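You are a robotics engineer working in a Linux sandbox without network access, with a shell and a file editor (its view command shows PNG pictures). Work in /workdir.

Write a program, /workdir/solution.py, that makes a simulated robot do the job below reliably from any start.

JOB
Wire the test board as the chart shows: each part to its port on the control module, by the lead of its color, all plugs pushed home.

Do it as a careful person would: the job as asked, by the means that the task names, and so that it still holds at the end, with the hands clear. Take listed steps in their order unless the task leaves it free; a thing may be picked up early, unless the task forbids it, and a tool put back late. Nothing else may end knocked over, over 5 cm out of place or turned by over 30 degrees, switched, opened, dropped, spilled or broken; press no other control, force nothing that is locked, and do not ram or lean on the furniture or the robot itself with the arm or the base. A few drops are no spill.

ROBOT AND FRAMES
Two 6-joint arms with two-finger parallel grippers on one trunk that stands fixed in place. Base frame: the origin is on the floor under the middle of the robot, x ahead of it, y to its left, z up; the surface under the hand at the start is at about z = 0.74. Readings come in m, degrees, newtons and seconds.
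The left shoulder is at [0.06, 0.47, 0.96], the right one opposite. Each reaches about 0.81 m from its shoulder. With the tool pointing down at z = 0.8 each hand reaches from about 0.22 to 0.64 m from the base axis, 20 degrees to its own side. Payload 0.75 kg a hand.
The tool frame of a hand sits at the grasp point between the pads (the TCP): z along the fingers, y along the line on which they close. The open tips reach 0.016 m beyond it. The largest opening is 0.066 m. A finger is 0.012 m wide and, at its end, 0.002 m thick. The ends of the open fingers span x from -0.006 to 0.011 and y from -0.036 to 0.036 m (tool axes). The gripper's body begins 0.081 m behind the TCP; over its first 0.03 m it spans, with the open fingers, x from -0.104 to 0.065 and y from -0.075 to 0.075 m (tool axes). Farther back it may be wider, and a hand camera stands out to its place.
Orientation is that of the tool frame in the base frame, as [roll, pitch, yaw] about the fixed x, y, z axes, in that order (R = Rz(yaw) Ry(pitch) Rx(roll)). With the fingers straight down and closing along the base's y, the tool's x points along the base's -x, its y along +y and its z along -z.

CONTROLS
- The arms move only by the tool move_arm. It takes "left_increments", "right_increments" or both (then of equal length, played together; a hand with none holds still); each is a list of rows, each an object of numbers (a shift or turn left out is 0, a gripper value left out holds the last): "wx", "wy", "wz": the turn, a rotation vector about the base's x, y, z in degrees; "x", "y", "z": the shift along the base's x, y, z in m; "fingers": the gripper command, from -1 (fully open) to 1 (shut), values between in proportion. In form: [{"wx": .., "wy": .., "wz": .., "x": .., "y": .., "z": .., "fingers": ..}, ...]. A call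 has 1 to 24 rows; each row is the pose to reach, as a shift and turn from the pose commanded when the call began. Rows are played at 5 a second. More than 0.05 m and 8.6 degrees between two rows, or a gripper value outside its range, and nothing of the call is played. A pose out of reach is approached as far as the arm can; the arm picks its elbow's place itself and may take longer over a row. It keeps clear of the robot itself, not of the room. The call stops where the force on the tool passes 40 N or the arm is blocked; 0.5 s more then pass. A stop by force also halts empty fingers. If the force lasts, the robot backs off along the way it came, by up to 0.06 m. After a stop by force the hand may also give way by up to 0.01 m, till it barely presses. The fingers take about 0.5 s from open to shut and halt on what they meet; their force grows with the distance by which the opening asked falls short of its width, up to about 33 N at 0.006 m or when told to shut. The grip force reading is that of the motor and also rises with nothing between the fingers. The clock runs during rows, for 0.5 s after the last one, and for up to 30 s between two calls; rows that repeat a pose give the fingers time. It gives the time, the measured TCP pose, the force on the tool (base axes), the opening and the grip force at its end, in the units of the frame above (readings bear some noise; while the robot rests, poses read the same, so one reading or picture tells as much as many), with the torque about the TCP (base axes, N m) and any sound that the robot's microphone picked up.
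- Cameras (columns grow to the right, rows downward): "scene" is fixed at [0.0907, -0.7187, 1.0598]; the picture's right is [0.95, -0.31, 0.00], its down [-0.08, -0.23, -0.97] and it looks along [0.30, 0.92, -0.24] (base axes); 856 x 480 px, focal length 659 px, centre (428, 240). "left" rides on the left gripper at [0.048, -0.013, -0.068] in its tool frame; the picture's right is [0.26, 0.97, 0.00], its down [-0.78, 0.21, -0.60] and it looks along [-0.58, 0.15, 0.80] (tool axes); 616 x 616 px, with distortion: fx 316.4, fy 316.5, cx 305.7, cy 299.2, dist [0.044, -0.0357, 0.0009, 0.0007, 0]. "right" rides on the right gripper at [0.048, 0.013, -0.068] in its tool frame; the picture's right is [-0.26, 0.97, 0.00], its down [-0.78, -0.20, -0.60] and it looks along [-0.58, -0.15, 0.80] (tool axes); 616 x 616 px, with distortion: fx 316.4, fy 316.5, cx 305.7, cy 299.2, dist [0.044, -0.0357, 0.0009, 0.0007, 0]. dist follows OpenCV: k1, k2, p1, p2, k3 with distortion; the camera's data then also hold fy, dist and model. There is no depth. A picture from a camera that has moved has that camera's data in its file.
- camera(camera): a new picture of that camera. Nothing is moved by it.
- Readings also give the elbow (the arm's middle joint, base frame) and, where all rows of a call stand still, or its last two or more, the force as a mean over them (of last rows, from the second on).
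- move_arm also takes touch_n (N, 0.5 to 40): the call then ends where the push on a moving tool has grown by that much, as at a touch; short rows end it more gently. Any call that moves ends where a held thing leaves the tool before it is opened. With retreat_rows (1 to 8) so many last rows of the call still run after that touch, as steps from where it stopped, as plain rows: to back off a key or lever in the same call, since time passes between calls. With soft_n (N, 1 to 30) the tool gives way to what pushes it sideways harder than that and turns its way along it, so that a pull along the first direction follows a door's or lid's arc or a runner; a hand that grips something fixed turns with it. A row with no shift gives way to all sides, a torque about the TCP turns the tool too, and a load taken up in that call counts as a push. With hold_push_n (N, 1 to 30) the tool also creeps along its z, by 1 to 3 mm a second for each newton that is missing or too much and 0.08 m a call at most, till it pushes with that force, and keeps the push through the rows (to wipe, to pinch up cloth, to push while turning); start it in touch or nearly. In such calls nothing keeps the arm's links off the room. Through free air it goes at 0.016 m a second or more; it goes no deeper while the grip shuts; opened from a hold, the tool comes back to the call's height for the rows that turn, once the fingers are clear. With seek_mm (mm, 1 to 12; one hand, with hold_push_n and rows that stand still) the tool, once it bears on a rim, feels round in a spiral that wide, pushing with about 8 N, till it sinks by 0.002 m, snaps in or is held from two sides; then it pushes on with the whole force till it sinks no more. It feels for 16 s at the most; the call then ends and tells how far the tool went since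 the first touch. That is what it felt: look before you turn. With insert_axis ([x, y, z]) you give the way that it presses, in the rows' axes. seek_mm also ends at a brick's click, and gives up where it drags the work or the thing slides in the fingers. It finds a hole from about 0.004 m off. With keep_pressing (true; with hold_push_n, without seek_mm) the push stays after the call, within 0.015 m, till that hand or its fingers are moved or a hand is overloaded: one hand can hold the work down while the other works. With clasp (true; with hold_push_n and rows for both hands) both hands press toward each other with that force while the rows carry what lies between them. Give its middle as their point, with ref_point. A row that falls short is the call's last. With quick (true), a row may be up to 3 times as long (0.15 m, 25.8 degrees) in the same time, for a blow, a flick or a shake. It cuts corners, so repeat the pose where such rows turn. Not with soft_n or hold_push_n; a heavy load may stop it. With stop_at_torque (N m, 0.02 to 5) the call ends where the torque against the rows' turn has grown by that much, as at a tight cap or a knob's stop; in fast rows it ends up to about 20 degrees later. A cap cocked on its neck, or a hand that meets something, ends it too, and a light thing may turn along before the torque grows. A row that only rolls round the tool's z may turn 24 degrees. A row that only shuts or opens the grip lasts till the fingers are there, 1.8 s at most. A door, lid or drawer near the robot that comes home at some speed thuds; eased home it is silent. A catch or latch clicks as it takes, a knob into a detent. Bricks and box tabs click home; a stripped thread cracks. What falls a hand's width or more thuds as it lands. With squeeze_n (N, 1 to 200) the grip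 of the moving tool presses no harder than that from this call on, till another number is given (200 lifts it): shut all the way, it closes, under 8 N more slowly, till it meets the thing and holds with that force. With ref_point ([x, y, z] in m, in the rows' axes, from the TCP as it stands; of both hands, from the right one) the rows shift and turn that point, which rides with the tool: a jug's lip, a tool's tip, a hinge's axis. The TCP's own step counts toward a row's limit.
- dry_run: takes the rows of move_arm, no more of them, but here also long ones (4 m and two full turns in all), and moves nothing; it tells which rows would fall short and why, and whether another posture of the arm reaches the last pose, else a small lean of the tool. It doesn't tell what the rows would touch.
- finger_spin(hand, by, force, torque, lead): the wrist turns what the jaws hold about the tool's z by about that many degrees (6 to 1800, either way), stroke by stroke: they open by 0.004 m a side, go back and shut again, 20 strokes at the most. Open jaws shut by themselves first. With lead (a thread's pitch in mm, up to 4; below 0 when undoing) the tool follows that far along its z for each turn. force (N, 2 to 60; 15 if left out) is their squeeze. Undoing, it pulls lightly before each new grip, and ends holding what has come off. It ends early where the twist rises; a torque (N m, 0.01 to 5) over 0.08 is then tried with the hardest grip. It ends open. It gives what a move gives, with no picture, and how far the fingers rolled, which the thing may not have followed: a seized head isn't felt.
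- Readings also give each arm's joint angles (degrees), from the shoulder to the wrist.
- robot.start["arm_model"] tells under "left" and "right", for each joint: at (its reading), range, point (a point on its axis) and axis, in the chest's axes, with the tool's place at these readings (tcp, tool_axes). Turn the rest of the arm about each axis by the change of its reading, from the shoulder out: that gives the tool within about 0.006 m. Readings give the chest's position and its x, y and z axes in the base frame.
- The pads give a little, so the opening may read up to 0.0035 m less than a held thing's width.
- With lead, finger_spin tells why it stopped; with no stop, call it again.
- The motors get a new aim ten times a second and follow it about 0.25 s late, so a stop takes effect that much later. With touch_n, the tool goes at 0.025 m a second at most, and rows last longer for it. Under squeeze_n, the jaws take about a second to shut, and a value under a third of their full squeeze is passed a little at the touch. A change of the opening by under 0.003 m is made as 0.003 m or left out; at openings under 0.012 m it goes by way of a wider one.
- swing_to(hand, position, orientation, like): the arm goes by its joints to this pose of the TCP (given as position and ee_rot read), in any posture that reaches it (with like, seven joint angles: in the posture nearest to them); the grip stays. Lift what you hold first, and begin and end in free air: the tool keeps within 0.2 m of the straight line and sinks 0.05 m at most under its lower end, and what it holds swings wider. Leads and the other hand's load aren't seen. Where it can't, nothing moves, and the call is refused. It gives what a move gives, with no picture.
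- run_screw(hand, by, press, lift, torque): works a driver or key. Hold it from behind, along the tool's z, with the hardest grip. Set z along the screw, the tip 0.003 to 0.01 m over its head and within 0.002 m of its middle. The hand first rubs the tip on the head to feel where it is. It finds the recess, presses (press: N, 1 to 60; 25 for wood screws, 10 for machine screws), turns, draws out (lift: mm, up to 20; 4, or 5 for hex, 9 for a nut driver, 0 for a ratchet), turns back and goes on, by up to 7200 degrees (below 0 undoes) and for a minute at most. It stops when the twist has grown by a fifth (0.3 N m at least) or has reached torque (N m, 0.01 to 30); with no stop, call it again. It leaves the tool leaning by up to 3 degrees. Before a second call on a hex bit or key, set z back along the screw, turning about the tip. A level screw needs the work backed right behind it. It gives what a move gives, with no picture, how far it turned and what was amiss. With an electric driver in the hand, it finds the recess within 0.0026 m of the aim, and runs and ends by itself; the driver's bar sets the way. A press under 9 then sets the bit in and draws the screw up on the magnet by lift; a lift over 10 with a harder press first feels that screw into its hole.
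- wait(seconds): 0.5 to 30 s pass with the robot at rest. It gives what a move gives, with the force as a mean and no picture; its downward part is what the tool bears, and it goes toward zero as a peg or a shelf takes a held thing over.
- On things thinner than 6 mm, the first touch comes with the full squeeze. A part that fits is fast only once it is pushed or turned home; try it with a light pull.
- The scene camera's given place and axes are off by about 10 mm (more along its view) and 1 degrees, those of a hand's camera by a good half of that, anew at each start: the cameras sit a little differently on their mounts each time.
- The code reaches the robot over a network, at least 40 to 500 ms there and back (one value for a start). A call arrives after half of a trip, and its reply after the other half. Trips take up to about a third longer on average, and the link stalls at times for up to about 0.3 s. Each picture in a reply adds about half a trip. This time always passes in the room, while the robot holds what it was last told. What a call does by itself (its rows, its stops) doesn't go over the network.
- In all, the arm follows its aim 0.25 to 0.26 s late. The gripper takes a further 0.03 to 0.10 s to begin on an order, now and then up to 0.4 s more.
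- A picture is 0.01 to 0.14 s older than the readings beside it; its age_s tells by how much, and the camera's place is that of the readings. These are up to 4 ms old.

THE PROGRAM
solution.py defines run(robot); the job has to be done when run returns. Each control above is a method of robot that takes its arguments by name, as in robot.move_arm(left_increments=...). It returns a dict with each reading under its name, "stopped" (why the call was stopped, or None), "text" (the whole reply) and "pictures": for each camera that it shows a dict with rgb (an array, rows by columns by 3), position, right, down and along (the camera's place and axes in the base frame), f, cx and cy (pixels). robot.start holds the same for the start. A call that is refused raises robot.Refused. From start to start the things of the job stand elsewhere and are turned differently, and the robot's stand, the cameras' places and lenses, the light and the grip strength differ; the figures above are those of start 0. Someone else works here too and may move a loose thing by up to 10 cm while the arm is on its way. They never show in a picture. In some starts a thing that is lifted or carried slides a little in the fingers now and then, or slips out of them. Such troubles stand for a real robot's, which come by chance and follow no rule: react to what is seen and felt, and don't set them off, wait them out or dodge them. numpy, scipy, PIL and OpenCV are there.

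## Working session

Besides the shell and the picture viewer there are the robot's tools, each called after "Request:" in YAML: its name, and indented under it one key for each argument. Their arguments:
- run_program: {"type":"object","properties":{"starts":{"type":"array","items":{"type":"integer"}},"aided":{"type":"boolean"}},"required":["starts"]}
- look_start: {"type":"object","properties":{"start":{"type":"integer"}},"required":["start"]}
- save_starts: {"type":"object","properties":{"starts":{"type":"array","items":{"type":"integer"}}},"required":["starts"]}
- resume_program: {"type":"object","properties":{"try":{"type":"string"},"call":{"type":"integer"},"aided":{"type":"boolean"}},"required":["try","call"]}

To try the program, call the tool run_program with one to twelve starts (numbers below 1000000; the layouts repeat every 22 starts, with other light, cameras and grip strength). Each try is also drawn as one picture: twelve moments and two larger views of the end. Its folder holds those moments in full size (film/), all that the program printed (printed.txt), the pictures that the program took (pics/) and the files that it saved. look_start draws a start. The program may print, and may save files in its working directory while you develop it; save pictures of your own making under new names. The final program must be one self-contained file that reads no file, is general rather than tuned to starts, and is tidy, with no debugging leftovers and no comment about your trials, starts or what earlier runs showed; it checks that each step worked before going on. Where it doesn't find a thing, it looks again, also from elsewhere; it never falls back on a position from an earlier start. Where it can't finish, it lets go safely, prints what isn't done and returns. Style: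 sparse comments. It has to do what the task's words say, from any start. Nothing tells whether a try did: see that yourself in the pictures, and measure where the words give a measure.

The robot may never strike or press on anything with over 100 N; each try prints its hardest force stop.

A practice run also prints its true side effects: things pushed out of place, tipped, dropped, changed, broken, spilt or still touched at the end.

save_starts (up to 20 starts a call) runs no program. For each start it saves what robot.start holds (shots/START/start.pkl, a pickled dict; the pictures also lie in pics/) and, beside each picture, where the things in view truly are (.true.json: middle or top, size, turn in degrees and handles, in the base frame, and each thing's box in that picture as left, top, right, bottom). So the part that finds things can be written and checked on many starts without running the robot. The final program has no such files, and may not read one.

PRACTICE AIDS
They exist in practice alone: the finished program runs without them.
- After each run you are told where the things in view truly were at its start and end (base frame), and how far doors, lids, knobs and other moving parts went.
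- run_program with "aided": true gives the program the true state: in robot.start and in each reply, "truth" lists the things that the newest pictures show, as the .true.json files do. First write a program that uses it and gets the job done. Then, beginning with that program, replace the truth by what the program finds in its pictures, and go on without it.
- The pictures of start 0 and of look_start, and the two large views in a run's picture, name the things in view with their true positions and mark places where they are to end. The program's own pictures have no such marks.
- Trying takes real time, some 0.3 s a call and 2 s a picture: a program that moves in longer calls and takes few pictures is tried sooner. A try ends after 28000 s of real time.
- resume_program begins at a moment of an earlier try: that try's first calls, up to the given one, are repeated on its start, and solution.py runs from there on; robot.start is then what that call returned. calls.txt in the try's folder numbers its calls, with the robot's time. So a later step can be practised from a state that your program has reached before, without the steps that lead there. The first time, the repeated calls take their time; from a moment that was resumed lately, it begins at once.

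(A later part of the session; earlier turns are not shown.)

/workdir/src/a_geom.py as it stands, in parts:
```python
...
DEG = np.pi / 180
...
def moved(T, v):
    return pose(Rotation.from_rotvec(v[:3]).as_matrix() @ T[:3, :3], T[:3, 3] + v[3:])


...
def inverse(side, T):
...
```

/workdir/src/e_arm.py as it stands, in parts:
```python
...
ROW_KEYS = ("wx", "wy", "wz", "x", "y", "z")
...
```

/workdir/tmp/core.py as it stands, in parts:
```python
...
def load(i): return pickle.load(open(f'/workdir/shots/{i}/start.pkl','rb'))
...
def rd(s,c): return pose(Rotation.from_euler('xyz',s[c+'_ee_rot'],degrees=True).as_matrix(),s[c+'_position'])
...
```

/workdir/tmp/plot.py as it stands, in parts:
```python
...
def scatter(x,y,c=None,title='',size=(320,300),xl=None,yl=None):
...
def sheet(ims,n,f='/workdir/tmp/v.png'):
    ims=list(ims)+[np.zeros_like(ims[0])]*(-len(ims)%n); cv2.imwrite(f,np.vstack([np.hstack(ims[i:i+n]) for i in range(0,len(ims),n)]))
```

```bash
cd /workdir; cat > tmp/lag4.py <<'E'
exec(open('/workdir/tmp/core.py').read()); exec(open('/workdir/tmp/plot.py').read())
ims=[]
data=[]
for run,st in (('010_start0',0),('010_start8',8),('013_start8',8)):
    L=pickle.load(open(f'/workdir/runs/{run}/log.pkl','rb'))
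    for side in ('left','right'):
        prev=None
        for n,k,e in L:
            key=side+'_increments'
            if n!='move_arm' or key not in k: continue
            T=rd(e,side); q=inverse(side,T)
            if e['stopped'] or 'hold_push_n' in k or 'reach' in e['text']: prev=None; continue
            rows=[np.array([r.get(a,0) for a in ROW_KEYS])*np.r_[DEG,DEG,DEG,1,1,1] for r in k[key]]
            if prev is not None:
                T0,q0,s0,z0=prev
                qs=[q0]+[inverse(side,moved(T0,v)) for v in rows]; d=np.diff(qs,axis=0); s=s0.copy()
                for w in d: s=np.where(np.abs(w)>.03*DEG,np.sign(w),s)
                free=min(T[2,3],z0)>.764 and np.abs(e[side+'_ft_force']).max()<9
                if np.abs(rows[-1][3:]).max()<.06 and np.abs(rows[-1][:3]).max()<.15 and free:
                    for j in range(6):
                        if s[j]*s0[j]<0: data.append((st,side=='right',j,q0[1]/DEG,((qs[-1]-q)[j]/(2*s[j]))/DEG,(q-q0)[j]*s[j]/DEG,s[j]))
            else: s=np.zeros(6)
            prev=(T,q,s,T[2,3])
D=np.array(data,float)
for j in (0,1,2,3,4,5):
    M=D[(D[:,2]==j)]
    ims.append(scatter(M[:,3],M[:,4],M[:,0]//4+M[:,1],f'j{j} vs q2',(400,330),yl=(-.5,1.5)))
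for j in (1,2):
    M=D[(D[:,2]==j)]
    ims.append(scatter(np.clip(M[:,5],-1,4),M[:,4],M[:,0]//4+M[:,1],f'j{j} vs travel',(400,330),yl=(-.5,1.5)))
sheet(ims,4)
E
python3 tmp/lag4.py
```

```text
(no output)
```

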